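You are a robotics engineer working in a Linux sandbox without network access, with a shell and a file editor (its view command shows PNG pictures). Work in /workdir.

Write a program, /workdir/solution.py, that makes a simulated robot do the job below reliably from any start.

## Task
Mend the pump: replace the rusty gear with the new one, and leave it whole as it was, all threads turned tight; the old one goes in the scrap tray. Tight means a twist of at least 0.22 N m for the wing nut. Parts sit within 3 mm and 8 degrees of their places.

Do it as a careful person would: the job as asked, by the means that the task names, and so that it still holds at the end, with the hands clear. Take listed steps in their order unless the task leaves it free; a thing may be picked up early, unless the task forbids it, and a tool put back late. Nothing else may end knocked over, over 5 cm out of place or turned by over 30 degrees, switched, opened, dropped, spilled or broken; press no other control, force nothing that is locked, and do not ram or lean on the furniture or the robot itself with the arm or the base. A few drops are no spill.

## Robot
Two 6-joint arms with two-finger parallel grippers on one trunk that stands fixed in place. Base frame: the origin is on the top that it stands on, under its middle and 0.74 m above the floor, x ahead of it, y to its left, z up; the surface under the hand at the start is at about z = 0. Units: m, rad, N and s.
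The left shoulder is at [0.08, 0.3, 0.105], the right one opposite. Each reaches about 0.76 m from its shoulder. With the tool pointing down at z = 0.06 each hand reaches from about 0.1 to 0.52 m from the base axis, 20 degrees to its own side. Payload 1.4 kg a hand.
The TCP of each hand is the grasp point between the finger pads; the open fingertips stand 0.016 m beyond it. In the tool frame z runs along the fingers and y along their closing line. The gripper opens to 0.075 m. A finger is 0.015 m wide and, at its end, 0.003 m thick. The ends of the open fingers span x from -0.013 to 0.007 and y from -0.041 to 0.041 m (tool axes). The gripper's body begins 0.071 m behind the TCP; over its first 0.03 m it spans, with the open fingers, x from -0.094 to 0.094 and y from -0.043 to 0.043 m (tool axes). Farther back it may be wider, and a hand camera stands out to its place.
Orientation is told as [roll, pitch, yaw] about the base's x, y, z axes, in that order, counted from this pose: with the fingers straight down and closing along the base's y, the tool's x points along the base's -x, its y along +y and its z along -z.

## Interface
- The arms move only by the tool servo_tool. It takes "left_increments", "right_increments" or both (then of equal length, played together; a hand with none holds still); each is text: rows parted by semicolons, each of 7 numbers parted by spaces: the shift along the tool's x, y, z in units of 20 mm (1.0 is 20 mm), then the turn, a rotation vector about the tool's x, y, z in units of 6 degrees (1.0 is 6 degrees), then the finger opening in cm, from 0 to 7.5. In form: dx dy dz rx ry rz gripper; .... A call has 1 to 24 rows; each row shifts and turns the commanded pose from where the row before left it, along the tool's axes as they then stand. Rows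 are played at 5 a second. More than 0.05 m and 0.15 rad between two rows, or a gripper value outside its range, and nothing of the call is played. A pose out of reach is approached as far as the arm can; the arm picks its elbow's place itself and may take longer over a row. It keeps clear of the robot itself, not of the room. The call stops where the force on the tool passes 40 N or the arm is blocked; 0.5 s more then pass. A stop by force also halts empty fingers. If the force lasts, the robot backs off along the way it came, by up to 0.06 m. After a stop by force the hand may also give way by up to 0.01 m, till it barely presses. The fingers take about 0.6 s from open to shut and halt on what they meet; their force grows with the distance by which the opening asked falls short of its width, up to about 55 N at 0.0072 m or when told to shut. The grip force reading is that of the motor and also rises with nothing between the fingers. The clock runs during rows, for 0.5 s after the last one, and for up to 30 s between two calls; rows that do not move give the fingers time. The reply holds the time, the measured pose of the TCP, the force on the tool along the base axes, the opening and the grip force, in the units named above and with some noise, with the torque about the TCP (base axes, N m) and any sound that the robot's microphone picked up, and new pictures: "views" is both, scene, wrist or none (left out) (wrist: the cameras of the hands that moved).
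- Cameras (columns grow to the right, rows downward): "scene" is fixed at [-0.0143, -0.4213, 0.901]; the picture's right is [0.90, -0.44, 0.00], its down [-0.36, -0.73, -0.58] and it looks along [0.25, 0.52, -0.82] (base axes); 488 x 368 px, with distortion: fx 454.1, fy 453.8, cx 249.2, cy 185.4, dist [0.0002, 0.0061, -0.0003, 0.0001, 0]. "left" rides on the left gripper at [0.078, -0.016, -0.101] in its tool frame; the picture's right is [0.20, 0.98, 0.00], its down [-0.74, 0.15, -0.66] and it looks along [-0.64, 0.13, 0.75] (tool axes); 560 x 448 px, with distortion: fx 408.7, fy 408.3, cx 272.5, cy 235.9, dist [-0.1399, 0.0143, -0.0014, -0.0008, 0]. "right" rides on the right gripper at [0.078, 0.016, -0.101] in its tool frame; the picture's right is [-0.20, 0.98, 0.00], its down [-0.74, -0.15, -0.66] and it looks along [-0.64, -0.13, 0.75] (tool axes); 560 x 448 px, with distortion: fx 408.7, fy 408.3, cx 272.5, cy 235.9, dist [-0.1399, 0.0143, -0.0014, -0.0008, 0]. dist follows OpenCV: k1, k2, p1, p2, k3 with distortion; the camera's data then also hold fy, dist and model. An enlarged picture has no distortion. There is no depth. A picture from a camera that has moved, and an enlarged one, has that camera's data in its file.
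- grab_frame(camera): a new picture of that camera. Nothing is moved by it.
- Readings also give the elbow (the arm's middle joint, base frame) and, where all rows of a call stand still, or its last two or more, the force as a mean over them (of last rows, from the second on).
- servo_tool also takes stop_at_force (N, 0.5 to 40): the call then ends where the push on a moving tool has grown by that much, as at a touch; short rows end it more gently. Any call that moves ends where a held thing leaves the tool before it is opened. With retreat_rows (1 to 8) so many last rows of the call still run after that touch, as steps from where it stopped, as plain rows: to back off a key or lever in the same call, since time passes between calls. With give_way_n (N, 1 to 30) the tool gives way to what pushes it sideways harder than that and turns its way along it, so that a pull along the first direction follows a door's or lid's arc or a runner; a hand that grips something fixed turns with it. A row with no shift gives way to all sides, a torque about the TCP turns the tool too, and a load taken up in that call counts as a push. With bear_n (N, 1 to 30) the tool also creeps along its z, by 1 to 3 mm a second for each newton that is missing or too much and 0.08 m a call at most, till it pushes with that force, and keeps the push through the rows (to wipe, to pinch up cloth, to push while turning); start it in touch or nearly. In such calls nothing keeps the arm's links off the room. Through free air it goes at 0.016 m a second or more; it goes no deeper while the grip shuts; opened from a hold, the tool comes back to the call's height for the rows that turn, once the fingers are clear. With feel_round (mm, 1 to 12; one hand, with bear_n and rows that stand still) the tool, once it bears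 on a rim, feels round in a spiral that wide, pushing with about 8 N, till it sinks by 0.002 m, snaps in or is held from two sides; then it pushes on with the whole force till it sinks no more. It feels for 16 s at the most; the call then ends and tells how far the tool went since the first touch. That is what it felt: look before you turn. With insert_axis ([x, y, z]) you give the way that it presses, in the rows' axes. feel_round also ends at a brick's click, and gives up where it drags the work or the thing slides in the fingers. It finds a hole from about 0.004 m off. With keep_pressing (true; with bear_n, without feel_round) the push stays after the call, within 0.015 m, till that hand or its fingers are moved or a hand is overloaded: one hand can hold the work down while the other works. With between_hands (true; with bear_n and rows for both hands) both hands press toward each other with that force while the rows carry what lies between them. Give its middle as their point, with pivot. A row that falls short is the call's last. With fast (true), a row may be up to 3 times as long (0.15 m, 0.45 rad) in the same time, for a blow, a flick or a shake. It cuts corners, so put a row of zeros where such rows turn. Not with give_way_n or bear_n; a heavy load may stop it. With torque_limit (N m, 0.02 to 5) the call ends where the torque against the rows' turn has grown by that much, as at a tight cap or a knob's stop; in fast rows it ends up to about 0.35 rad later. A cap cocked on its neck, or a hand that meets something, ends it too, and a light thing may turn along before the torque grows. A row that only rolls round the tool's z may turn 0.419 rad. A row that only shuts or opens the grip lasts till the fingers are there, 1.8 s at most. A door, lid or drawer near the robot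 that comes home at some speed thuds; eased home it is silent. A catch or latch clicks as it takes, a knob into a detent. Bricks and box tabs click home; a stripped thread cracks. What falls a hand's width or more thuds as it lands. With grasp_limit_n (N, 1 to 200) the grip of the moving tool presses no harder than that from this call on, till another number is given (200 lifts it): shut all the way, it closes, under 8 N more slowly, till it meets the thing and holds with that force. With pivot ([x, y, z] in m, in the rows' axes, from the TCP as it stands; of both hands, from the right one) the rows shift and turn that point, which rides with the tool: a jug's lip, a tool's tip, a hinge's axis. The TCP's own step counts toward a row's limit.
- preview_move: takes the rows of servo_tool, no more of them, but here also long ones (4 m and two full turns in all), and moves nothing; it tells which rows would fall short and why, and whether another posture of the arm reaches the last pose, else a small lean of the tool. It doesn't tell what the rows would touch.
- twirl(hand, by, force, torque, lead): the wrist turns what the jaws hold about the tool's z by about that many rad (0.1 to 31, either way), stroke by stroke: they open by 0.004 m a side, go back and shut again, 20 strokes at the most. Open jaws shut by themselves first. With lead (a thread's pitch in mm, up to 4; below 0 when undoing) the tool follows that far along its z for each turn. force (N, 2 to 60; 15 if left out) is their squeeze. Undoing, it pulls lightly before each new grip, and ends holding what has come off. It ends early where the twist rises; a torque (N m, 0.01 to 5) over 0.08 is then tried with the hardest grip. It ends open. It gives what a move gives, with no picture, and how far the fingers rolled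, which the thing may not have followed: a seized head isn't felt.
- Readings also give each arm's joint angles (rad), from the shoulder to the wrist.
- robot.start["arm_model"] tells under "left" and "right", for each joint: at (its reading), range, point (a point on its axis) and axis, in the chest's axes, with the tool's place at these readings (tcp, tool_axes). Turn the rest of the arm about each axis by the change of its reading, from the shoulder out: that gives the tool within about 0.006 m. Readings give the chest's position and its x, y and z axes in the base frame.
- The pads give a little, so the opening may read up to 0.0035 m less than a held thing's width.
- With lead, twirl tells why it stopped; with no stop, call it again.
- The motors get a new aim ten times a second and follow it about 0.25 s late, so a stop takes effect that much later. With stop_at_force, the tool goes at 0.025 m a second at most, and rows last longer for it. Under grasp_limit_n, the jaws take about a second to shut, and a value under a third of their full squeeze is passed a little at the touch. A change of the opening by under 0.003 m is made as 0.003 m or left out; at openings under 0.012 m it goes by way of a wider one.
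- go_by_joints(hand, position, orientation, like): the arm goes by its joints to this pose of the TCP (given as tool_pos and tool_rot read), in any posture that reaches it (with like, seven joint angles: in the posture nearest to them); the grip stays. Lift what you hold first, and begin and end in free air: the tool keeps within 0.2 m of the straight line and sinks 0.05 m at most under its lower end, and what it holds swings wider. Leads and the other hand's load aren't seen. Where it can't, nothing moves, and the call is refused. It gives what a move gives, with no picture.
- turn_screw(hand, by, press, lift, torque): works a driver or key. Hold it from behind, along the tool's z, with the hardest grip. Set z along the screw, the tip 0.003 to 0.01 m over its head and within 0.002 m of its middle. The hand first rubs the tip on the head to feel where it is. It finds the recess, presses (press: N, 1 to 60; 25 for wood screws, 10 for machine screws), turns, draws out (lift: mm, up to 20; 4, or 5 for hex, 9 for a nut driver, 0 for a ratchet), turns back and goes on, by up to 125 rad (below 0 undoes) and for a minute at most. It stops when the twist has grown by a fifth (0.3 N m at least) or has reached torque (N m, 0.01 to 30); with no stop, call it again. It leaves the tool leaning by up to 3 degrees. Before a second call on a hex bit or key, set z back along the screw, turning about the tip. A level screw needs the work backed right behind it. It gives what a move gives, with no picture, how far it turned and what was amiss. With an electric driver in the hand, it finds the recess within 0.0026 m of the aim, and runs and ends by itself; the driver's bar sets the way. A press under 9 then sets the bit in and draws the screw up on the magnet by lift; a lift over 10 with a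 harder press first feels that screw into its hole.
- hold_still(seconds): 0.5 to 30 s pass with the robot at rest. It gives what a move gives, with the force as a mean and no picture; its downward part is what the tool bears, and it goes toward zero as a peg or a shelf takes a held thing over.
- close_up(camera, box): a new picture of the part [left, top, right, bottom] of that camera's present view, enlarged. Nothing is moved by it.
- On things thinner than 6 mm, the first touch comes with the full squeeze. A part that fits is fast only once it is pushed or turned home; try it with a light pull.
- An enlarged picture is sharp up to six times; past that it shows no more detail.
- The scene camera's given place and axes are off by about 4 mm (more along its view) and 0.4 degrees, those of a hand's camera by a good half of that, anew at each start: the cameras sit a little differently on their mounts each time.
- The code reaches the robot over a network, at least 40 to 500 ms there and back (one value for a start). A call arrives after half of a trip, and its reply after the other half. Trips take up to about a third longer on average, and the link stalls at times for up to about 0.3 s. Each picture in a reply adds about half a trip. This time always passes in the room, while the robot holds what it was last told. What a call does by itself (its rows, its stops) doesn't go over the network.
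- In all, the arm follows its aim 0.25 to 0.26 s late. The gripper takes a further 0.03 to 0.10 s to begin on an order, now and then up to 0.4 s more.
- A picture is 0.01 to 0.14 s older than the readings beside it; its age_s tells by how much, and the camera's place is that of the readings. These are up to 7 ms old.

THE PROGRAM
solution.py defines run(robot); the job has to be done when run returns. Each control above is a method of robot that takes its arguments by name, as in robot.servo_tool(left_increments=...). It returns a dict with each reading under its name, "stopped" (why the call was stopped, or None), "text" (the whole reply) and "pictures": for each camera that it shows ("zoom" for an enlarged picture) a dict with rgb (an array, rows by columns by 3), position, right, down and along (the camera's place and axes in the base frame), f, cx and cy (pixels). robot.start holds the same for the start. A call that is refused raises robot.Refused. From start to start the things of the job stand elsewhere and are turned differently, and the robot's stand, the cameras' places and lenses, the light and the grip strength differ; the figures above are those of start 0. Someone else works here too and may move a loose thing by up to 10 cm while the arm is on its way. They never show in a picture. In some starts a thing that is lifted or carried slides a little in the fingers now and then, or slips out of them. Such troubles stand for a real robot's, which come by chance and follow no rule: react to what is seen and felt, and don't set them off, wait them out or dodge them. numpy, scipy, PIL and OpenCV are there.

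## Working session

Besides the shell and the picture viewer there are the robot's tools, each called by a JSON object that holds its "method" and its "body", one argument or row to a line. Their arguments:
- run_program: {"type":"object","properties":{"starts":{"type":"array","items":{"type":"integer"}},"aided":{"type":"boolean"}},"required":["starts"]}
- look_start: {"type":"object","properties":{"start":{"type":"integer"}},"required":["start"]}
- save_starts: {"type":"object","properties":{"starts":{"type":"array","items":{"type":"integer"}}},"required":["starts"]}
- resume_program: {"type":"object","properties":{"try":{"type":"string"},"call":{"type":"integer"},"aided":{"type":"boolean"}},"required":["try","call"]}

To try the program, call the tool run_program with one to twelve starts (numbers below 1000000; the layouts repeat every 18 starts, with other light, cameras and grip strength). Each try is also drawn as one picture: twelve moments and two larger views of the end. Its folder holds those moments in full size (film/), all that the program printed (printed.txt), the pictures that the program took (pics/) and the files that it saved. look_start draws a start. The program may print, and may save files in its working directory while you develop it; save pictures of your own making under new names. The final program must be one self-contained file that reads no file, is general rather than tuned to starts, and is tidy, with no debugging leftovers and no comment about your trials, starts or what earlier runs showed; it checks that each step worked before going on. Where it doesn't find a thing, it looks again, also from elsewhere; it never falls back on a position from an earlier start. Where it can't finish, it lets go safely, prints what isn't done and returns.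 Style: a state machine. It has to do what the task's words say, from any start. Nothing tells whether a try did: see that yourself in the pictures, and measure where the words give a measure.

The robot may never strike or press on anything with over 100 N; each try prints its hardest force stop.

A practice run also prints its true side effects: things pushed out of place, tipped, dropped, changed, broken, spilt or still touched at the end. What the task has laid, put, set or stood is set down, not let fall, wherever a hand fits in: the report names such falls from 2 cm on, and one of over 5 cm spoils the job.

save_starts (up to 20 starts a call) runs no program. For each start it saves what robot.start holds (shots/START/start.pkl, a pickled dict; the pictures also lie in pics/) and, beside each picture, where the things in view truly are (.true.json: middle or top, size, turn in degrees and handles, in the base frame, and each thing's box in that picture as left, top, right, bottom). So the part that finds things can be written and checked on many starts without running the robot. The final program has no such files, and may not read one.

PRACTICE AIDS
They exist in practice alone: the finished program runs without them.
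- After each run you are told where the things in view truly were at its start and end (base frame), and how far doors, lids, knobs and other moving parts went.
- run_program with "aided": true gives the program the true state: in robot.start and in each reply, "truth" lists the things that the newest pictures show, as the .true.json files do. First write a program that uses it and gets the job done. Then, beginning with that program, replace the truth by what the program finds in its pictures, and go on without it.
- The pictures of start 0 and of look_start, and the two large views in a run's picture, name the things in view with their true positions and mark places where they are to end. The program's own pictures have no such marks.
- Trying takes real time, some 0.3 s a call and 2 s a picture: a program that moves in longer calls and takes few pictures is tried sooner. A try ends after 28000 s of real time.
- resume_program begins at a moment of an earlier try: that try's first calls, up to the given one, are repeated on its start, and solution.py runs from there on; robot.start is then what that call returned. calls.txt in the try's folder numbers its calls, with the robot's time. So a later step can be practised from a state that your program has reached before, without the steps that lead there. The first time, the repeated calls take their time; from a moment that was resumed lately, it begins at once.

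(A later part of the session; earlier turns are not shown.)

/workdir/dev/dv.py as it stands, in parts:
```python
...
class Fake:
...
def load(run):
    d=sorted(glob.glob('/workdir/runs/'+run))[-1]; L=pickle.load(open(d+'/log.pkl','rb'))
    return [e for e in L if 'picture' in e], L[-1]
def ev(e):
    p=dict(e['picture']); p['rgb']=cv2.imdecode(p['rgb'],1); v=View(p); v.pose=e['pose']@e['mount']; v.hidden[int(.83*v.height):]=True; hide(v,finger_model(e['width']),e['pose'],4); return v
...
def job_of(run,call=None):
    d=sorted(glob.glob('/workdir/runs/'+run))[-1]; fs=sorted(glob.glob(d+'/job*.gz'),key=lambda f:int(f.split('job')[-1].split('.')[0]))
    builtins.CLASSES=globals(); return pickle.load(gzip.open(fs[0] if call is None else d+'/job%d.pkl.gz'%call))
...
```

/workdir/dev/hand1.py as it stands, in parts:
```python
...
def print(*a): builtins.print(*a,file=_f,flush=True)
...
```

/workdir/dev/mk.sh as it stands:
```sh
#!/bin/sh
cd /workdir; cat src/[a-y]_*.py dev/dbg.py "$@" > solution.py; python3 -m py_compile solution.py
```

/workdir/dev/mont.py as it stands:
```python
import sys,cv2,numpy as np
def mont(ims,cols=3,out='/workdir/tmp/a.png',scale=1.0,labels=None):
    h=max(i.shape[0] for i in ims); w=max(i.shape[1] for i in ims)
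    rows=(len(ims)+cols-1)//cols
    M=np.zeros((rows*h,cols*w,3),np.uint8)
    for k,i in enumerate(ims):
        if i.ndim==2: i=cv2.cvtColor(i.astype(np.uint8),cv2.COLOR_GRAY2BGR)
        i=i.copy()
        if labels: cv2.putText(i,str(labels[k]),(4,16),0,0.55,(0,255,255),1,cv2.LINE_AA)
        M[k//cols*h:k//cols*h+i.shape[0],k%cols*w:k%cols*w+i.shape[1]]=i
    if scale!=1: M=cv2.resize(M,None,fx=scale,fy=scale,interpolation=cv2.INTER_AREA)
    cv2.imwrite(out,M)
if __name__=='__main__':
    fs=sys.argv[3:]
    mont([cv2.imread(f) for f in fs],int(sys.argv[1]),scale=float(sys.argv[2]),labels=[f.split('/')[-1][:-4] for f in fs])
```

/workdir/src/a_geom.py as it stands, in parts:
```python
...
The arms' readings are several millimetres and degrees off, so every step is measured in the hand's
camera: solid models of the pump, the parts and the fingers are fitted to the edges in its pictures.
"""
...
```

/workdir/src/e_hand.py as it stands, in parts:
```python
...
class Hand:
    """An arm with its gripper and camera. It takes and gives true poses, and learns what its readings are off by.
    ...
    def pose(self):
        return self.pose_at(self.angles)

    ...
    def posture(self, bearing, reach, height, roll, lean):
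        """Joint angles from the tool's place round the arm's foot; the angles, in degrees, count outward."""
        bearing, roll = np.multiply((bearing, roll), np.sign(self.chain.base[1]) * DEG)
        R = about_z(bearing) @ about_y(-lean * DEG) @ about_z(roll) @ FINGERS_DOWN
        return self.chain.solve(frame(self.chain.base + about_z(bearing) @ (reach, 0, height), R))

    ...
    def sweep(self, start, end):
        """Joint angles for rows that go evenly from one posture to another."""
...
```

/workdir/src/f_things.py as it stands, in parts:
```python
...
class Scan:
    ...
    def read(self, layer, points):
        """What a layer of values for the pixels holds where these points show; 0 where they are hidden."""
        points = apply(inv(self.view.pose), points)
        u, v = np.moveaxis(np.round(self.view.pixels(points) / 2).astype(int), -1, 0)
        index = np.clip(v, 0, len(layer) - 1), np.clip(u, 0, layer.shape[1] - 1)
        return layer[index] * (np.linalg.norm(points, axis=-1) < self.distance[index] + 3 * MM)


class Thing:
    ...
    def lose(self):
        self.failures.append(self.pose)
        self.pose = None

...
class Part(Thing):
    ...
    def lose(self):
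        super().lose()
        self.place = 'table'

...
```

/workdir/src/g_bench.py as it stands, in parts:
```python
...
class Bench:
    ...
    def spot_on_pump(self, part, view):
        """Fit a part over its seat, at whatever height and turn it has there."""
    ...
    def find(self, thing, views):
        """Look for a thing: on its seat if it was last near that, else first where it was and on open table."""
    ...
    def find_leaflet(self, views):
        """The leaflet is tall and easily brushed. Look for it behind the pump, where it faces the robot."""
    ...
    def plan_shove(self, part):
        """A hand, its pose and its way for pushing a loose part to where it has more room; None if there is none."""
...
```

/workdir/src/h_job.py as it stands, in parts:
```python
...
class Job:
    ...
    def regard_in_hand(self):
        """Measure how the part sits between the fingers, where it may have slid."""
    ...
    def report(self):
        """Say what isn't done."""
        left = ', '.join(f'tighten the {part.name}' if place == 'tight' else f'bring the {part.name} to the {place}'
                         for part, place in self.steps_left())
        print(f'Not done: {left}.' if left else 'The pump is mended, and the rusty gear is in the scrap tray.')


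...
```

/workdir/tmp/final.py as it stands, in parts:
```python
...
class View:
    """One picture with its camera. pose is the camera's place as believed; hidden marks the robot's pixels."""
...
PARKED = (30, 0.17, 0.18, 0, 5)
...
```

```bash
cd /workdir; python3 - <<'EOF'
import re
s=open('src/b_fit.py').read().rstrip('\n')+'\n'; open('src/b_fit.py','w').write(s)
import glob
t=''.join(open(f).read() for f in sorted(glob.glob('src/[a-y]_*.py')))
print([m.start() for m in re.finditer(r'\n\n\n\n',t)], re.findall(r'[ \t]+\n',t))
EOF
cat tmp/pl3.py; cat tmp/rw.py | head -60; ls shots | head -50; ls tmp
```

```text
[] []
exec(open('/workdir/tmp/pl.py').read().split("if __name__")[0])
N=[0]; _leg=Route.leg
def leg(s,a,b): N[0]+=1; return _leg(s,a,b)
Route.leg=leg
def put(h,q): h.angles=q; h.aim=h.read=h.chain.forward(q)[0]
def go(B,h,pose,pts,name,out,stats):
    e=h.within_reach(pose); R=Route(h,B.relief(),pts); N[0]=0; t=time.process_time(); k0=R.kept(h.aimed); end=h.angles_for(e); way=R.rows(end)
    if way is None: out.append('NOWAY '+name)
    else:
        ks=''.join('012345'[np.searchsorted(Relief.MARGINS,R.kept(q),'right')] for q in way); stats.append((time.process_time()-t,len(way)))
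        if '0' in ks or '1' in ks[3:-4] or len(ks)>70: out.append(name+':'+ks)
    put(h,end)
for k in [int(a) for a in sys.argv[1:]] or range(18):
    B,tt=layout(k); out=[]; stats=[]; t0=time.time()
    for h in B.hands: put(h,h.posture(*PARKED))
    for part,place in [(B.new,'pump')]*(k==2)+[(p,'table') for p in B.stack[::-1]]+[(B.old,'tray'),(B.new,'pump')]+[(p,'pump') for p in B.stack]:
        for n in range(4):
            m=B.plan(part,place); nm=part.name[:5]+'>'+place[:2]
            if m is None: out.append('!!!%s NONE'%part.name); break
            h=m.hand; o=[x for x in B.hands if x is not h][0]
            if norm(o.aimed-o.posture(*PARKED))>.15: go(B,o,o.pose_at(o.posture(*PARKED)),hand_shell(.05),'park',out,stats)
            for hh in [.03] if part.place=='pump' else [.085,.03]: go(B,h,shifted(part.pose@m.grip,UP*hh),hand_shell(round(m.hold.opening+.002,3)),nm+' app',out,stats)
            put(h,h.angles_for(h.within_reach(B.way_out(m,part.pose,part.place)[-1]))); was=lies(part.pose); part.place='hand'
            pts=np.vstack([hand_shell(round(m.hold.thickness+.001,3)),apply(inv(m.grip),part.shell)])
            if not B.aim(m,B.relief(part)): out.append('!!!AIM '+nm); break
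            go(B,h,B.way_out(m,m.goal,m.place)[-1],pts,nm+' carry',out,stats)
            part.pose,part.place=m.goal,m.place
            put(h,h.angles_for(h.within_reach(shifted(m.goal@m.grip,UP*.03))))
            if m.place!=place: out.append(nm+'*')
            if m.place==place or (was and not lies(part.pose)): break
    print(k,'%.0fs'%(time.time()-t0),'route %.0fs max %.1f rows %d'%(np.sum(stats,0)[0],np.max(stats,0)[0],np.sum(stats,0)[1]),' | '.join(out),flush=True)
exec(open('/workdir/dev/dv.py').read())
class R:
    class Refused(Exception): pass
    def __init__(s,j): s.j=j; s.cmd={h.side:h.aim for h in j.hands}; s.n=0
    def servo_tool(s,**k):
        key=[x for x in k if 'increments' in x][0]; side=key.split('_')[0]
        rows=np.array([[float(x) for x in r.split()] for r in k[key].split(';')]); T=s.cmd[side]
        for r in rows: T=T@frame(r[:3]*.02,turn(r[3:6]*6*DEG))
        s.cmd[side]=T; print(side,len(rows),'max %.1f %.3f'%(np.linalg.norm(rows[:,:3],axis=1).max()*20,np.linalg.norm(rows[:,3:6],axis=1).max()*6*DEG),{a:b for a,b in k.items() if a!=key})
        return {side+'_tool_pos':T[:3,3],side+'_tool_rot':Rotation.from_matrix(T[:3,:3]@FINGERS_DOWN).as_euler('xyz'),side+'_width':rows[-1,6]/100,side+'_force':np.zeros(3),side+'_ft_torque':np.zeros(3),'text':'','stopped':None,side+'_joint angles':np.zeros(7)}
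    def grab_frame(s,**k): raise s.Refused()
j=job_of('022_start168',75); j.robot=R(j)
for h in j.hands: h.robot=j.robot
try: j.approach()
except R.Refused: print('picture')
h=j.hand; h.settle(shifted(h.pose,UP*.004)); print(h.press(shifted(h.goal,-UP*.03),4)); h.grip(.02); print(h.play([]))
0
1
10
11
12
13
14
15
16
17
2
3
4
5
6
7
8
9
a.png
b.png
body.py
body2.py
body3.py
ca.pkl
ca.py
cc.py
cg.py
cl.py
cn.py
cn2.py
cw.py
dr0.py
dr1.pkl
dr1.py
dr2.py
dr3.py
drops.pkl
e.py
e1.py
e10.py
e11.py
e2.py
e3.py
e4.py
e5.py
e6.py
e7.py
e8.py
e9.py
err.pkl
err.py
err2.py
err3.py
err4.py
f1.py
f2.py
ff.py
final.py
fing.py
fj.py
fric.py
fs1.py
fs2.py
fs3.py
gd.pkl
gd.py
gr.py
gv.py
gv2.py
ih.py
ih0.pkl
ih1.pkl
ihs.py
ins.py
l.txt
leaf.pkl
lf.py
lib13.py
m.py
m0.png
m1.png
m1.py
maps.pkl
nh1.py
nh2.py
nh3.py
nh4.py
ns.py
o.png
o.py
o1.txt
o2.txt
op.py
ops.py
pl.py
pl2.py
pl3.py
prep.py
ps.pkl
ps.py
pump.py
rk.py
rk2.py
rt.py
rt2.py
rw.py
s0.png
s1.png
s11.png
s13.png
s2.png
s3.png
s4.png
s5.png
s6.png
s7.png
s8.png
s9.png
sk.py
sv.py
sv2.py
sv3.py
sv36.pkl
sv38.pkl
sv39.pkl
sv4.py
sv41.pkl
sv42.pkl
sv44.pkl
sv45.pkl
sv48.pkl
sv49.pkl
sv5.py
sv50.pkl
sv51.pkl
sv53.pkl
unused.py
v1.py
v2.py
v3.py
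w.py
wv.py
z.py
z2.py
```

```bash
cd /workdir; export OMP_NUM_THREADS=1; nproc; cat dev/dv.py | head -60; ls runs/023_start198 runs/023_start203 | head -60; (timeout 280 python3 tmp/pl3.py 2 13 &  timeout 280 python3 tmp/pl3.py 0 7 & timeout 100 python3 tmp/rw.py; wait)
```

```text
1
import pickle, sys, json, glob, time
for _f in sorted(glob.glob('/workdir/src/[a-y]_*.py')): exec(compile(open(_f).read(),_f,'exec'))
sys.path.insert(0,'/workdir/dev')
from mont import mont
np.set_printoptions(precision=4, suppress=True, linewidth=170)
def overlay(view,bodies,s=1,box=None,cols=((0,255,0),(255,0,255),(0,255,255),(255,255,0)),clip=True):
    im=cv2.resize(view.rgb[:,:,::-1],None,fx=s,fy=s,interpolation=cv2.INTER_CUBIC)
    for k,(m,p) in enumerate(bodies):
        o=Outline(view,m,p,bodies[:k]+bodies[k+1:],most=3000,clip=clip)
        for u in o.at(p): cv2.circle(im,tuple(np.round(((u+.5)*s-.5)*16).astype(int)),10,cols[k%len(cols)],-1,cv2.LINE_AA,4)
    if box is not None: im=im[max(0,int(box[1]*s)):int(box[3]*s),max(0,int(box[0]*s)):int(box[2]*s)]
    return im
from scipy.spatial import cKDTree
def calibrate(items,d,free,iters=5,reach=(6,4,3,2.5,2.5),dprior=3.0,verbose=True):
    """items: dicts view, build(d)->model, pose, doubt, pivot, group (shared correction in the model's outer frame), others"""
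    d=dict(d); n=len(free)
    for it in items: it.setdefault('prior',it['pose'].copy())
    for k in range(iters):
        rc=reach[min(k,len(reach)-1)]
        groups={}
        for i,it in enumerate(items): groups.setdefault(it.get('group',i),len(groups))
        N=n+6*len(groups); A=np.zeros((N,N)); b=np.zeros(N); tot=[]; done=set()
        for i,it in enumerate(items):
            v,pose=it['view'],it['pose']; ot=it.get('others',())
            o=Outline(v,it['build'](d),pose,ot,most=5000)
            if len(o)<8: continue
            off,w=o.matches(pose,rc); here=o.at(pose); c=apply(pose,it['pivot'])
            J=np.zeros((len(o),N)); g=n+6*groups[it.get('group',i)]
            for j,st in enumerate(np.eye(6)*1e-5): J[:,g+j]=((o.at(nudged(pose,st,c))-here)*o.normals).sum(1)/1e-5
            key=np.c_[here,o.normals[:,0]**2*8,o.normals[:,0]*o.normals[:,1]*16,o.owner*50,o.points*1500]
            for j,f in enumerate(free):
                e=dict(d); e[f]+=.15; o2=Outline(v,it['build'](e),pose,ot,most=5000); h2=o2.at(pose)
                dist,ix=cKDTree(np.c_[h2,o2.normals[:,0]**2*8,o2.normals[:,0]*o2.normals[:,1]*16,o2.owner*50,o2.points*1500]).query(key)
                nn=unit(o.normals+o2.normals[ix]*np.sign((o.normals*o2.normals[ix]).sum(1))[:,None])
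                x=((h2[ix]-here)*nn).sum(1)/.15; J[:,j]=np.where((dist<6)&(np.abs(x)<8),x,0)
            w=w/(1+(off/(.35*rc))**2)**2/4
            A+=J.T@(J*w[:,None]); b+=J.T@(w*off); tot.append((o.scores([pose],.8)[0],np.sqrt((w*off**2).sum()/w.sum())))
            if g not in done:
                done.add(g); S=np.diag(1/np.array(it['doubt'])**2); A[g:g+6,g:g+6]+=S
                b[g:g+6]+=S@np.r_[apply(it['prior'],it['pivot'])-c,gap(pose,it['prior'])[3:]]
        A[:n,:n]+=np.eye(n)/dprior**2; A+=np.eye(N)*1e-9
        x=np.linalg.solve(A,b)
        for j,f in enumerate(free): d[f]+=np.clip(x[j],-3,3)
        for i,it in enumerate(items):
            g=n+6*groups[it.get('group',i)]; it['pose']=nudged(it['pose'],x[g:g+6],apply(it['pose'],it['pivot']))
        if verbose: print(k,np.mean(tot,0))
    sd=np.sqrt(np.diag(np.linalg.inv(A))[:n])
    print({f:'%.2f+-%.2f'%(d[f],s) for f,s in zip(free,sd)})
    return d
def readT(r,h): return frame(r[h+'_tool_pos'],Rotation.from_euler('xyz',r[h+'_tool_rot']).as_matrix()@FINGERS_DOWN)
class Fake:
    def __init__(s,start): s.start=start
_START=pickle.load(open('/workdir/shots/1/start.pkl','rb'))
def load(run):
    d=sorted(glob.glob('/workdir/runs/'+run))[-1]; L=pickle.load(open(d+'/log.pkl','rb'))
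    return [e for e in L if 'picture' in e], L[-1]
def ev(e):
    p=dict(e['picture']); p['rgb']=cv2.imdecode(p['rgb'],1); v=View(p); v.pose=e['pose']@e['mount']; v.hidden[int(.83*v.height):]=True; hide(v,finger_model(e['width']),e['pose'],4); return v
_H=[]
def bench_of(e):
runs/023_start198:
calls.txt
film
film.png
job201.pkl.gz
log.pkl
log.txt
pics
printed.txt
solution.py

runs/023_start203:
calls.txt
film
film.png
job233.pkl.gz
job246.pkl.gz
job366.pkl.gz
job383.pkl.gz
job400.pkl.gz
job414.pkl.gz
job427.pkl.gz
job441.pkl.gz
log.pkl
log.txt
pics
printed.txt
solution.py
right 7 max 25.5 0.054 {}
right 24 max 21.8 0.073 {}
right 1 max 0.0 0.000 {'views': 'wrist'}
picture
right 1 max 4.0 0.000 {}
right 12 max 2.5 0.000 {'stop_at_force': 4.0}
-4.307291979022045e-08
right 2 max 0.0 0.000 {}
None
2 27s route 18s max 1.5 rows 855 new g>pu* | new g>pu*
0 33s route 26s max 9.7 rows 874 
13 17s route 10s max 0.9 rows 684 
7 18s route 11s max 1.2 rows 694 
```

```bash
cd /workdir; export OMP_NUM_THREADS=1; sed -n 60,100p dev/dv.py; cat > tmp/sm.py <<'EOF'
exec(open('/workdir/dev/dv.py').read())
E,_=load('023_start203')
for call in (233,414):
    j=job_of('023_start203',call); B=j.bench; p=j.part; print(p.name,p.place)
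    vs=[ev(e) for e in E if call<e['call']<call+12][:3]
    if p.pose is not None: p.lose()
    t=time.time(); print(len(vs),B.find(p,vs),p.pose if p.pose is None else p.pose[:3,3],p.place,time.time()-t)
    print(B.plan_shove(p) is not None)
    j.report()
S=pickle.load(open('/workdir/shots/3/start.pkl','rb'))
h=Hand(Fake(S),'left'); print(h.mount[:3,3], len(h.sweep(h.aimed,h.posture(*PARKED))))
j=job_of('023_start203',233); B=j.bench; print(B.leaflet.pose[:3,3]); B.find_leaflet([View(S['pictures']['scene'])])
e=[e for e in E if e['state']=='lift'][0]; j=job_of('023_start203',414); j.part.place='hand'
j.hand.view=lambda: ev(e); j.check=lambda *a: None; j.regard_in_hand(); print(B.spot_on_pump(B.nuts[0],ev(e)).score)
EOF
python3 tmp/sm.py
```

```text
def bench_of(e):
    if not _H: _H.extend(Hand(Fake(_START),s) for s in ('right','left'))
    B=Bench(_H)
    for t,(pose,place) in zip((B.pump,B.tray,*B.parts),e['things']):
        t.pose=pose
        if place: t.place=place
    return B
def crop(v,im,X,half,s):
    u=v.project(np.array(X)); x,y=int(np.clip(u[0],half,v.width-half)),int(np.clip(u[1],half,v.height-half))
    return im[int((y-half)*s):int((y+half)*s),int((x-half)*s):int((x+half)*s)]
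def pair(v,model,pose,X,half=90,s=2):
    return [crop(v,cv2.resize(v.rgb[:,:,::-1],None,fx=s,fy=s,interpolation=cv2.INTER_CUBIC),X,half,s),crop(v,overlay(v,[(model,pose)],s),X,half,s)]

import builtins,gzip
def job_of(run,call=None):
    d=sorted(glob.glob('/workdir/runs/'+run))[-1]; fs=sorted(glob.glob(d+'/job*.gz'),key=lambda f:int(f.split('job')[-1].split('.')[0]))
    builtins.CLASSES=globals(); return pickle.load(gzip.open(fs[0] if call is None else d+'/job%d.pkl.gz'%call))
def show(T): return '(%.0f %.0f %.0f)'%tuple(T[:3,3]*1e3)
wear plate hand
3 True [0.2775 0.4387 0.    ] table 2.134340524673462
False
Not done: bring the wear plate to the pump, bring the cover to the pump, bring the washer to the pump, bring the washer to the pump, bring the wing nut to the pump, bring the wing nut to the pump.
wing nut table
3 True [0.2996 0.1837 0.    ] table 3.18660044670105
True
Not done: bring the wing nut to the pump, bring the wing nut to the pump.
[ 0.0795 -0.018  -0.1011] 8
[0.5041 0.1752 0.0067]
0.6472205356304548
```

```bash
cd /workdir; ./dev/mk.sh
```

```text
(no output)
```

{"method": "run_program", "body": {
  "starts": [208,210,212,213,214,215,216,218,221,222,225,229]
}}

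```text
start 208: the program ran to its end; ended at 1145 s after 471 calls; force stops 0; side effects: none; picture: runs/024_start208/film.png
truly, at the start (base frame, m): drive gear middle [0.34, 0.185, 0.058], turned -90.0 degrees; new gear middle [0.175, 0.214, 0.033], turned 41.0 degrees; wear plate middle [0.34, 0.17, 0.059], turned -90.0 degrees; pump cover middle [0.34, 0.17, 0.077], turned -90.0 degrees; thick washer middle [0.34, 0.232, 0.089], turned -90.0 degrees; thick washer middle [0.34, 0.108, 0.089], turned -90.0 degrees; wing nut middle [0.34, 0.232, 0.104], turned -90.0 degrees; wing nut middle [0.34, 0.108, 0.104], turned -90.0 degrees; scrap tray middle [0.383, -0.095, 0.018], turned -96.0 degrees; pump leaflet middle [0.613, 0.163, 0.133], turned -96.0 degrees; gear block middle [0.26, -0.095, 0.013], turned -90.0 degrees; wiper roll middle [0.64, 0.67, 0.095], turned -90.0 degrees
truly, at the end (base frame, m): drive gear middle [0.34, 0.185, 0.058], turned -90.0 degrees; wear plate middle [0.34, 0.17, 0.059], turned -90.0 degrees; pump cover middle [0.34, 0.17, 0.077], turned -90.0 degrees; thick washer middle [0.341, 0.232, 0.089], turned -91.0 degrees; thick washer middle [0.34, 0.109, 0.089], turned 157.0 degrees; wing nut middle [0.34, 0.232, 0.104], turned 46.0 degrees; wing nut middle [0.34, 0.108, 0.104], turned 24.0 degrees; rusty gear middle [0.388, -0.073, 0.037], turned -32.0 degrees; scrap top [0.383, -0.095, 0.004], turned -96.0 degrees; gear block middle [0.26, -0.095, 0.013], turned -90.0 degrees; scrap tray middle [0.383, -0.095, 0.018], turned -96.0 degrees
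cover: it slipped out of the fingers
wear plate: it slipped out of the fingers
wear plate: it slipped out of the fingers
The pump is mended, and the rusty gear is in the scrap tray.

start 210: the program ran to its end; ended at 1203 s after 494 calls; force stops 0; side effects: none; picture: runs/024_start210/film.png
truly, at the start (base frame, m): new gear middle [0.37, -0.225, 0.033], turned 119.0 degrees; wear plate middle [0.34, 0.02, 0.059], turned -90.0 degrees; pump cover middle [0.34, 0.02, 0.077], turned -90.0 degrees; thick washer middle [0.34, 0.082, 0.089], turned -90.0 degrees; thick washer middle [0.34, -0.042, 0.089], turned -90.0 degrees; wing nut middle [0.34, 0.082, 0.104], turned -90.0 degrees; wing nut middle [0.34, -0.042, 0.104], turned -90.0 degrees; scrap top [0.165, 0.014, 0.004], turned 122.0 degrees; gear block middle [0.26, -0.245, 0.013], turned -90.0 degrees; pump leaflet middle [0.55, 0.137, 0.133], turned -82.0 degrees; wiper roll middle [0.64, 0.52, 0.095], turned -90.0 degrees; scrap tray middle [0.165, 0.014, 0.018], turned 122.0 degrees
truly, at the end (base frame, m): drive gear middle [0.34, 0.035, 0.058], turned -90.0 degrees; wear plate middle [0.34, 0.02, 0.059], turned -90.0 degrees; pump cover middle [0.34, 0.02, 0.077], turned -90.0 degrees; thick washer middle [0.34, 0.082, 0.089], turned -176.0 degrees; thick washer middle [0.339, -0.042, 0.089], turned -94.0 degrees; wing nut middle [0.34, 0.082, 0.104], turned 21.0 degrees; wing nut middle [0.34, -0.042, 0.104], turned -77.0 degrees; rusty gear middle [0.164, 0.02, 0.037], turned -52.0 degrees; scrap top [0.165, 0.014, 0.004], turned 122.0 degrees; gear block middle [0.26, -0.245, 0.013], turned -90.0 degrees; scrap tray middle [0.165, 0.014, 0.018], turned 122.0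 degrees; pump leaflet middle [0.55, 0.137, 0.133], turned -82.0 degrees
cover: the cover is not where it was
The pump is mended, and the rusty gear is in the scrap tray.

start 212: the program ran to its end; ended at 1480 s after 548 calls; force stops 0; side effects: none; picture: runs/024_start212/film.png
truly, at the start (base frame, m): drive gear middle [0.29, 0.085, 0.058], turned -90.0 degrees; new gear middle [0.297, -0.082, 0.033], turned 160.0 degrees; wear plate middle [0.29, 0.07, 0.059], turned -90.0 degrees; pump cover middle [0.29, 0.07, 0.077], turned -90.0 degrees; thick washer middle [0.29, 0.132, 0.089], turned -90.0 degrees; thick washer middle [0.29, 0.008, 0.089], turned -90.0 degrees; wing nut middle [0.29, 0.132, 0.104], turned -90.0 degrees; wing nut middle [0.29, 0.008, 0.104], turned -90.0 degrees; pump leaflet middle [0.482, 0.18, 0.133], turned -88.0 degrees; scrap tray middle [0.353, -0.206, 0.018], turned -92.0 degrees; gear block middle [0.21, -0.195, 0.013], turned -90.0 degrees; wiper roll middle [0.59, 0.57, 0.095], turned -90.0 degrees
truly, at the end (base frame, m): drive gear middle [0.29, 0.085, 0.058], turned -90.0 degrees; wear plate middle [0.29, 0.07, 0.059], turned -90.0 degrees; pump cover middle [0.29, 0.07, 0.077], turned -90.0 degrees; thick washer middle [0.29, 0.132, 0.089], turned 172.0 degrees; thick washer middle [0.29, 0.008, 0.089], turned 18.0 degrees; wing nut middle [0.29, 0.132, 0.104], turned 30.0 degrees; wing nut middle [0.29, 0.008, 0.104], turned 4.0 degrees; rusty gear middle [0.349, -0.209, 0.037], turned -144.0 degrees; scrap top [0.353, -0.206, 0.004], turned -92.0 degrees; gear block middle [0.21, -0.195, 0.013], turned -90.0 degrees; scrap tray middle [0.353, -0.206, 0.018], turned -92.0 degrees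; pump leaflet middle [0.482, 0.18, 0.133], turned -88.0 degrees; wiper roll middle [0.59, 0.57, 0.095], turned -90.0 degrees
new gear: the new gear is not where it was
new gear: it does not go down to its seat
new gear: the new gear is not where it was
The pump is mended, and the rusty gear is in the scrap tray.

start 213: the program ran to its end; ended at 1140 s after 470 calls; force stops 0; side effects: none; picture: runs/024_start213/film.png
truly, at the start (base frame, m): drive gear middle [0.34, 0.135, 0.058], turned -90.0 degrees; new gear middle [0.093, 0.064, 0.033], turned 132.0 degrees; wear plate middle [0.34, 0.12, 0.059], turned -90.0 degrees; pump cover middle [0.34, 0.12, 0.077], turned -90.0 degrees; thick washer middle [0.34, 0.182, 0.089], turned -90.0 degrees; thick washer middle [0.34, 0.058, 0.089], turned -90.0 degrees; wing nut middle [0.34, 0.182, 0.104], turned -90.0 degrees; wing nut middle [0.34, 0.058, 0.104], turned -90.0 degrees; scrap top [0.441, -0.138, 0.004], turned -111.0 degrees; pump leaflet middle [0.558, 0.209, 0.133], turned -103.0 degrees; scrap tray middle [0.441, -0.138, 0.018], turned -111.0 degrees; gear block middle [0.26, -0.145, 0.013], turned -90.0 degrees; wiper roll middle [0.64, 0.62, 0.095], turned -90.0 degrees
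truly, at the end (base frame, m): drive gear middle [0.34, 0.135, 0.058], turned -90.0 degrees; wear plate middle [0.34, 0.12, 0.059], turned -90.0 degrees; pump cover middle [0.34, 0.12, 0.077], turned -90.0 degrees; thick washer middle [0.34, 0.181, 0.089], turned 156.0 degrees; thick washer middle [0.34, 0.058, 0.089], turned -95.0 degrees; wing nut middle [0.34, 0.182, 0.104], turned 29.0 degrees; wing nut middle [0.34, 0.058, 0.104], turned 20.0 degrees; rusty gear middle [0.444, -0.134, 0.037], turned -140.0 degrees; scrap top [0.442, -0.137, 0.004], turned -111.0 degrees; gear block middle [0.26, -0.145, 0.013], turned -90.0 degrees; scrap tray middle [0.442, -0.137, 0.018], turned -111.0 degrees; pump leaflet middle [0.558, 0.209, 0.133], turned -103.0 degrees
The pump is mended, and the rusty gear is in the scrap tray.

start 214: the program ran to its end; ended at 1108 s after 460 calls; force stops 0; side effects: none; picture: runs/024_start214/film.png
truly, at the start (base frame, m): drive gear middle [0.34, 0.135, 0.058], turned -90.0 degrees; new gear middle [0.105, 0.079, 0.033], turned 86.0 degrees; wear plate middle [0.34, 0.12, 0.059], turned -90.0 degrees; pump cover middle [0.34, 0.12, 0.077], turned -90.0 degrees; thick washer middle [0.34, 0.182, 0.089], turned -90.0 degrees; thick washer middle [0.34, 0.058, 0.089], turned -90.0 degrees; wing nut middle [0.34, 0.182, 0.104], turned -90.0 degrees; wing nut middle [0.34, 0.058, 0.104], turned -90.0 degrees; scrap top [0.438, -0.13, 0.004], turned -79.0 degrees; pump leaflet middle [0.543, 0.232, 0.133], turned -97.0 degrees; scrap tray middle [0.438, -0.13, 0.018], turned -79.0 degrees; gear block middle [0.26, -0.145, 0.013], turned -90.0 degrees; wiper roll middle [0.64, 0.62, 0.095], turned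 -90.0 degrees
truly, at the end (base frame, m): drive gear middle [0.34, 0.135, 0.058], turned -90.0 degrees; wear plate middle [0.34, 0.12, 0.059], turned -90.0 degrees; pump cover middle [0.34, 0.12, 0.077], turned -90.0 degrees; thick washer middle [0.341, 0.182, 0.089], turned -83.0 degrees; thick washer middle [0.34, 0.059, 0.089], turned -79.0 degrees; wing nut middle [0.34, 0.182, 0.104], turned 43.0 degrees; wing nut middle [0.34, 0.058, 0.104], turned 14.0 degrees; rusty gear middle [0.438, -0.131, 0.037], turned -137.0 degrees; scrap top [0.44, -0.129, 0.004], turned -79.0 degrees; gear block middle [0.26, -0.145, 0.013], turned -90.0 degrees; pump leaflet middle [0.543, 0.232, 0.133], turned -97.0 degrees; scrap tray middle [0.44, -0.129, 0.018], turned -79.0 degrees
wing nut: the wing nut is not where it was
The pump is mended, and the rusty gear is in the scrap tray.

start 215: the program ran to its end; ended at 1251 s after 498 calls; force stops 0; side effects: none; picture: runs/024_start215/film.png
truly, at the start (base frame, m): new gear middle [0.385, -0.01, 0.033], turned 82.0 degrees; wear plate middle [0.29, 0.07, 0.059], turned -90.0 degrees; pump cover middle [0.29, 0.07, 0.077], turned -90.0 degrees; thick washer middle [0.29, 0.132, 0.089], turned -90.0 degrees; thick washer middle [0.29, 0.008, 0.089], turned -90.0 degrees; wing nut middle [0.29, 0.132, 0.104], turned -90.0 degrees; wing nut middle [0.29, 0.008, 0.104], turned -90.0 degrees; scrap tray middle [0.344, -0.18, 0.018], turned -111.0 degrees; gear block middle [0.21, -0.195, 0.013], turned -90.0 degrees; pump leaflet middle [0.586, -0.018, 0.133], turned -92.0 degrees; wiper roll middle [0.59, 0.57, 0.095], turned -90.0 degrees
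truly, at the end (base frame, m): drive gear middle [0.29, 0.085, 0.058], turned -90.0 degrees; wear plate middle [0.29, 0.07, 0.059], turned -90.0 degrees; pump cover middle [0.29, 0.07, 0.077], turned -90.0 degrees; thick washer middle [0.291, 0.132, 0.089], turned -80.0 degrees; thick washer middle [0.29, 0.009, 0.089], turned -97.0 degrees; wing nut middle [0.29, 0.132, 0.104], turned 21.0 degrees; wing nut middle [0.29, 0.008, 0.104], turned 5.0 degrees; rusty gear middle [0.349, -0.184, 0.037], turned -6.0 degrees; scrap top [0.344, -0.18, 0.004], turned -111.0 degrees; gear block middle [0.21, -0.195, 0.013], turned -90.0 degrees; scrap tray middle [0.344, -0.18, 0.018], turned -111.0 degrees; wiper roll middle [0.59, 0.57, 0.095], turned -90.0 degrees
wear plate: it slipped out of the fingers
wing nut: the wing nut is not where it was
The pump is mended, and the rusty gear is in the scrap tray.

start 216: the program ran to its end; ended at 865 s after 263 calls; force stops 0; side effects: gp plate is still touched; picture: runs/024_start216/film.png
truly, at the start (base frame, m): drive gear middle [0.24, 0.135, 0.058], turned -90.0 degrees; new gear middle [0.066, -0.141, 0.033], turned -76.0 degrees; wear plate middle [0.24, 0.12, 0.059], turned -90.0 degrees; pump cover middle [0.24, 0.12, 0.077], turned -90.0 degrees; thick washer middle [0.24, 0.182, 0.089], turned -90.0 degrees; thick washer middle [0.24, 0.058, 0.089], turned -90.0 degrees; wing nut middle [0.24, 0.182, 0.104], turned -90.0 degrees; wing nut middle [0.24, 0.058, 0.104], turned -90.0 degrees; scrap top [0.377, -0.161, 0.004], turned -117.0 degrees; pump leaflet middle [0.447, 0.208, 0.133], turned -81.0 degrees; scrap tray middle [0.377, -0.161, 0.018], turned -117.0 degrees; gear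 block middle [0.16, -0.145, 0.013], turned -90.0 degrees; wiper roll middle [0.54, 0.62, 0.095], turned -90.0 degrees
truly, at the end (base frame, m): wear plate middle [0.089, 0.181, 0.027], turned -152.0 degrees; pump cover middle [0.243, 0.441, 0.014], turned 38.0 degrees; thick washer middle [0.144, 0.103, 0.004], turned -163.0 degrees; thick washer middle [0.144, -0.016, 0.004], turned -106.0 degrees; wing nut middle [0.282, 0.301, 0.01], turned 87.0 degrees; wing nut middle [0.145, 0.042, 0.01], turned -89.0 degrees; rusty gear middle [0.375, -0.166, 0.037], turned -141.0 degrees; scrap top [0.377, -0.16, 0.004], turned -117.0 degrees; gear block middle [0.16, -0.145, 0.013], turned -90.0 degrees; pump leaflet middle [0.447, 0.208, 0.133], turned -81.0 degrees; scrap tray middle [0.377, -0.16, 0.018], turned -117.0 degrees
wear plate: it slipped out of the fingers
wear plate: no hand can move it
wear plate: no hand can move it
wear plate: no hand can move it
wear plate: no hand can move it
wear plate: no hand can move it
wear plate: no hand can move it
wear plate: no hand can move it
wear plate: no hand can move it
wear plate: no hand can move it
wear plate: no hand can move it
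wear plate: no hand can move it
Not done: bring the wear plate to the pump, bring the cover to the pump, bring the washer to the pump, bring the washer to the pump, bring the wing nut to the pump, bring the wing nut to the pump.

start 218: the program ran to its end; ended at 1186 s after 487 calls; force stops 0; side effects: none; picture: runs/024_start218/film.png
truly, at the start (base frame, m): new gear middle [0.305, -0.041, 0.017], turned 69.0 degrees; wear plate middle [0.34, 0.22, 0.059], turned -90.0 degrees; pump cover middle [0.34, 0.22, 0.077], turned -90.0 degrees; thick washer middle [0.34, 0.282, 0.089], turned -90.0 degrees; thick washer middle [0.34, 0.158, 0.089], turned -90.0 degrees; wing nut middle [0.34, 0.282, 0.104], turned -90.0 degrees; wing nut middle [0.34, 0.158, 0.104], turned -90.0 degrees; scrap top [0.393, -0.015, 0.004], turned -77.0 degrees; pump leaflet middle [0.594, 0.219, 0.133], turned -85.0 degrees; scrap tray middle [0.393, -0.015, 0.018], turned -77.0 degrees; gear block middle [0.224, -0.052, 0.013], turned -101.0 degrees
truly, at the end (base frame, m): drive gear middle [0.34, 0.235, 0.058], turned -90.0 degrees; wear plate middle [0.34, 0.22, 0.059], turned -90.0 degrees; pump cover middle [0.34, 0.22, 0.077], turned -90.0 degrees; thick washer middle [0.341, 0.282, 0.089], turned -94.0 degrees; thick washer middle [0.34, 0.158, 0.089], turned -88.0 degrees; wing nut middle [0.34, 0.282, 0.104], turned 48.0 degrees; wing nut middle [0.34, 0.158, 0.104], turned 30.0 degrees; rusty gear middle [0.39, 0.008, 0.037], turned -24.0 degrees; scrap top [0.393, -0.015, 0.004], turned -77.0 degrees; gear block middle [0.224, -0.052, 0.013], turned -101.0 degrees; pump leaflet middle [0.594, 0.219, 0.133], turned -85.0 degrees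; scrap tray middle [0.393, -0.015, 0.018], turned -77.0 degrees
The pump is mended, and the rusty gear is in the scrap tray.

start 221: the program ran to its end; ended at 1152 s after 483 calls; force stops 0; side effects: none; picture: runs/024_start221/film.png
truly, at the start (base frame, m): drive gear middle [0.29, 0.085, 0.058], turned -90.0 degrees; new gear middle [0.172, 0.055, 0.033], turned 0.0 degrees; wear plate middle [0.29, 0.07, 0.059], turned -90.0 degrees; pump cover middle [0.29, 0.07, 0.077], turned -90.0 degrees; thick washer middle [0.29, 0.132, 0.089], turned -90.0 degrees; thick washer middle [0.29, 0.008, 0.089], turned -90.0 degrees; wing nut middle [0.29, 0.132, 0.104], turned -90.0 degrees; wing nut middle [0.29, 0.008, 0.104], turned -90.0 degrees; scrap top [0.364, -0.15, 0.004], turned -100.0 degrees; pump leaflet middle [0.509, 0.182, 0.133], turned -86.0 degrees; scrap tray middle [0.364, -0.15, 0.018], turned -100.0 degrees; gear block middle [0.21, -0.195, 0.013], turned -90.0 degrees; wiper roll middle [0.59, 0.57, 0.095], turned -90.0 degrees
truly, at the end (base frame, m): drive gear middle [0.29, 0.085, 0.058], turned -90.0 degrees; wear plate middle [0.29, 0.07, 0.059], turned -90.0 degrees; pump cover middle [0.29, 0.07, 0.077], turned -90.0 degrees; thick washer middle [0.29, 0.008, 0.089], turned 132.0 degrees; wing nut middle [0.29, 0.132, 0.104], turned 25.0 degrees; wing nut middle [0.29, 0.008, 0.104], turned 5.0 degrees; rusty gear middle [0.369, -0.152, 0.037], turned -136.0 degrees; scrap top [0.366, -0.149, 0.004], turned -100.0 degrees; gear block middle [0.21, -0.195, 0.013], turned -90.0 degrees; scrap tray middle [0.366, -0.149, 0.018], turned -100.0 degrees; pump leaflet middle [0.509, 0.182, 0.133], turned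 -86.0 degrees; wiper roll middle [0.59, 0.57, 0.095], turned -90.0 degrees
The pump is mended, and the rusty gear is in the scrap tray.

start 222: the program ran to its end; ended at 1321 s after 500 calls; force stops 0; side effects: none; picture: runs/024_start222/film.png
truly, at the start (base frame, m): drive gear middle [0.34, 0.085, 0.058], turned -90.0 degrees; new gear middle [0.435, 0.035, 0.033], turned -17.0 degrees; wear plate middle [0.34, 0.07, 0.059], turned -90.0 degrees; pump cover middle [0.34, 0.07, 0.077], turned -90.0 degrees; thick washer middle [0.34, 0.132, 0.089], turned -90.0 degrees; thick washer middle [0.34, 0.008, 0.089], turned -90.0 degrees; wing nut middle [0.34, 0.132, 0.104], turned -90.0 degrees; wing nut middle [0.34, 0.008, 0.104], turned -90.0 degrees; scrap top [0.414, -0.174, 0.004], turned -95.0 degrees; scrap tray middle [0.414, -0.174, 0.018], turned -95.0 degrees; gear block middle [0.26, -0.195, 0.013], turned -90.0 degrees; pump leaflet middle [0.601, 0.131, 0.133], turned -86.0 degrees; wiper roll middle [0.64, 0.57, 0.095], turned -90.0 degrees
truly, at the end (base frame, m): drive gear middle [0.34, 0.085, 0.058], turned -90.0 degrees; wear plate middle [0.34, 0.07, 0.059], turned -90.0 degrees; pump cover middle [0.34, 0.07, 0.077], turned -90.0 degrees; thick washer middle [0.34, 0.131, 0.089], turned -171.0 degrees; thick washer middle [0.34, 0.007, 0.089], turned -102.0 degrees; wing nut middle [0.34, 0.132, 0.104], turned 26.0 degrees; wing nut middle [0.34, 0.008, 0.104], turned 11.0 degrees; rusty gear middle [0.415, -0.175, 0.037], turned -145.0 degrees; scrap top [0.414, -0.174, 0.004], turned -95.0 degrees; gear block middle [0.26, -0.195, 0.013], turned -90.0 degrees; scrap tray middle [0.414, -0.174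, 0.018], turned -95.0 degrees
The pump is mended, and the rusty gear is in the scrap tray.

start 225: the program ran to its end; ended at 1117 s after 463 calls; force stops 0; side effects: none; picture: runs/024_start225/film.png
truly, at the start (base frame, m): drive gear middle [0.24, 0.135, 0.058], turned -90.0 degrees; new gear middle [0.348, 0.054, 0.033], turned 14.0 degrees; wear plate middle [0.24, 0.12, 0.059], turned -90.0 degrees; pump cover middle [0.24, 0.12, 0.077], turned -90.0 degrees; thick washer middle [0.24, 0.182, 0.089], turned -90.0 degrees; thick washer middle [0.24, 0.058, 0.089], turned -90.0 degrees; wing nut middle [0.24, 0.182, 0.104], turned -90.0 degrees; wing nut middle [0.24, 0.058, 0.104], turned -90.0 degrees; pump leaflet middle [0.499, 0.2, 0.133], turned -86.0 degrees; scrap tray middle [0.295, -0.116, 0.018], turned -78.0 degrees; gear block middle [0.16, -0.145, 0.013], turned -90.0 degrees; wiper roll middle [0.54, 0.62, 0.095], turned -90.0 degrees
truly, at the end (base frame, m): drive gear middle [0.24, 0.135, 0.058], turned -90.0 degrees; wear plate middle [0.24, 0.12, 0.059], turned -90.0 degrees; pump cover middle [0.24, 0.12, 0.077], turned -90.0 degrees; thick washer middle [0.24, 0.182, 0.089], turned 172.0 degrees; thick washer middle [0.24, 0.058, 0.089], turned 160.0 degrees; wing nut middle [0.24, 0.182, 0.104], turned 23.0 degrees; wing nut middle [0.24, 0.058, 0.104], turned 6.0 degrees; rusty gear middle [0.288, -0.09, 0.037], turned -41.0 degrees; scrap top [0.295, -0.116, 0.004], turned -78.0 degrees; gear block middle [0.16, -0.145, 0.013], turned -90.0 degrees; scrap tray middle [0.295, -0.116, 0.018], turned -78.0 degrees; pump leaflet middle [0.499, 0.2, 0.133], turned -86.0 degrees; wiper roll middle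 [0.54, 0.62, 0.095], turned -90.0 degrees
The pump is mended, and the rusty gear is in the scrap tray.

start 229: the program ran to its end; ended at 1277 s after 495 calls; force stops 0; side effects: none; picture: runs/024_start229/film.png
truly, at the start (base frame, m): drive gear middle [0.336, 0.067, 0.058], turned -135.0 degrees; new gear middle [0.429, 0.023, 0.033], turned -29.0 degrees; wear plate middle [0.325, 0.057, 0.059], turned -135.0 degrees; pump cover middle [0.325, 0.057, 0.077], turned -135.0 degrees; thick washer middle [0.369, 0.1, 0.089], turned -135.0 degrees; thick washer middle [0.281, 0.013, 0.089], turned -135.0 degrees; wing nut middle [0.369, 0.1, 0.104], turned -135.0 degrees; wing nut middle [0.281, 0.013, 0.104], turned -135.0 degrees; scrap top [0.256, -0.12, 0.004], turned -4.0 degrees; scrap tray middle [0.256, -0.12, 0.018], turned -4.0 degrees; pump leaflet middle [0.534, -0.145, 0.133], turned -135.0 degrees; gear block middle [0.081, -0.074, 0.013], turned -135.0 degrees
truly, at the end (base frame, m): drive gear middle [0.336, 0.067, 0.058], turned -135.0 degrees; wear plate middle [0.325, 0.056, 0.059], turned -135.0 degrees; pump cover middle [0.325, 0.056, 0.077], turned -135.0 degrees; thick washer middle [0.369, 0.101, 0.089], turned -147.0 degrees; thick washer middle [0.282, 0.013, 0.089], turned 69.0 degrees; wing nut middle [0.369, 0.1, 0.104], turned 24.0 degrees; wing nut middle [0.281, 0.013, 0.104], turned 2.0 degrees; rusty gear middle [0.253, -0.12, 0.037], turned -49.0 degrees; scrap top [0.256, -0.12, 0.004], turned -4.0 degrees; scrap tray middle [0.256, -0.12, 0.018], turned -4.0 degrees; gear block middle [0.081, -0.074, 0.013], turned -135.0 degrees; pump leaflet middle [0.534, -0.145, 0.133], turned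 -135.0 degrees
The pump is mended, and the rusty gear is in the scrap tray.
```

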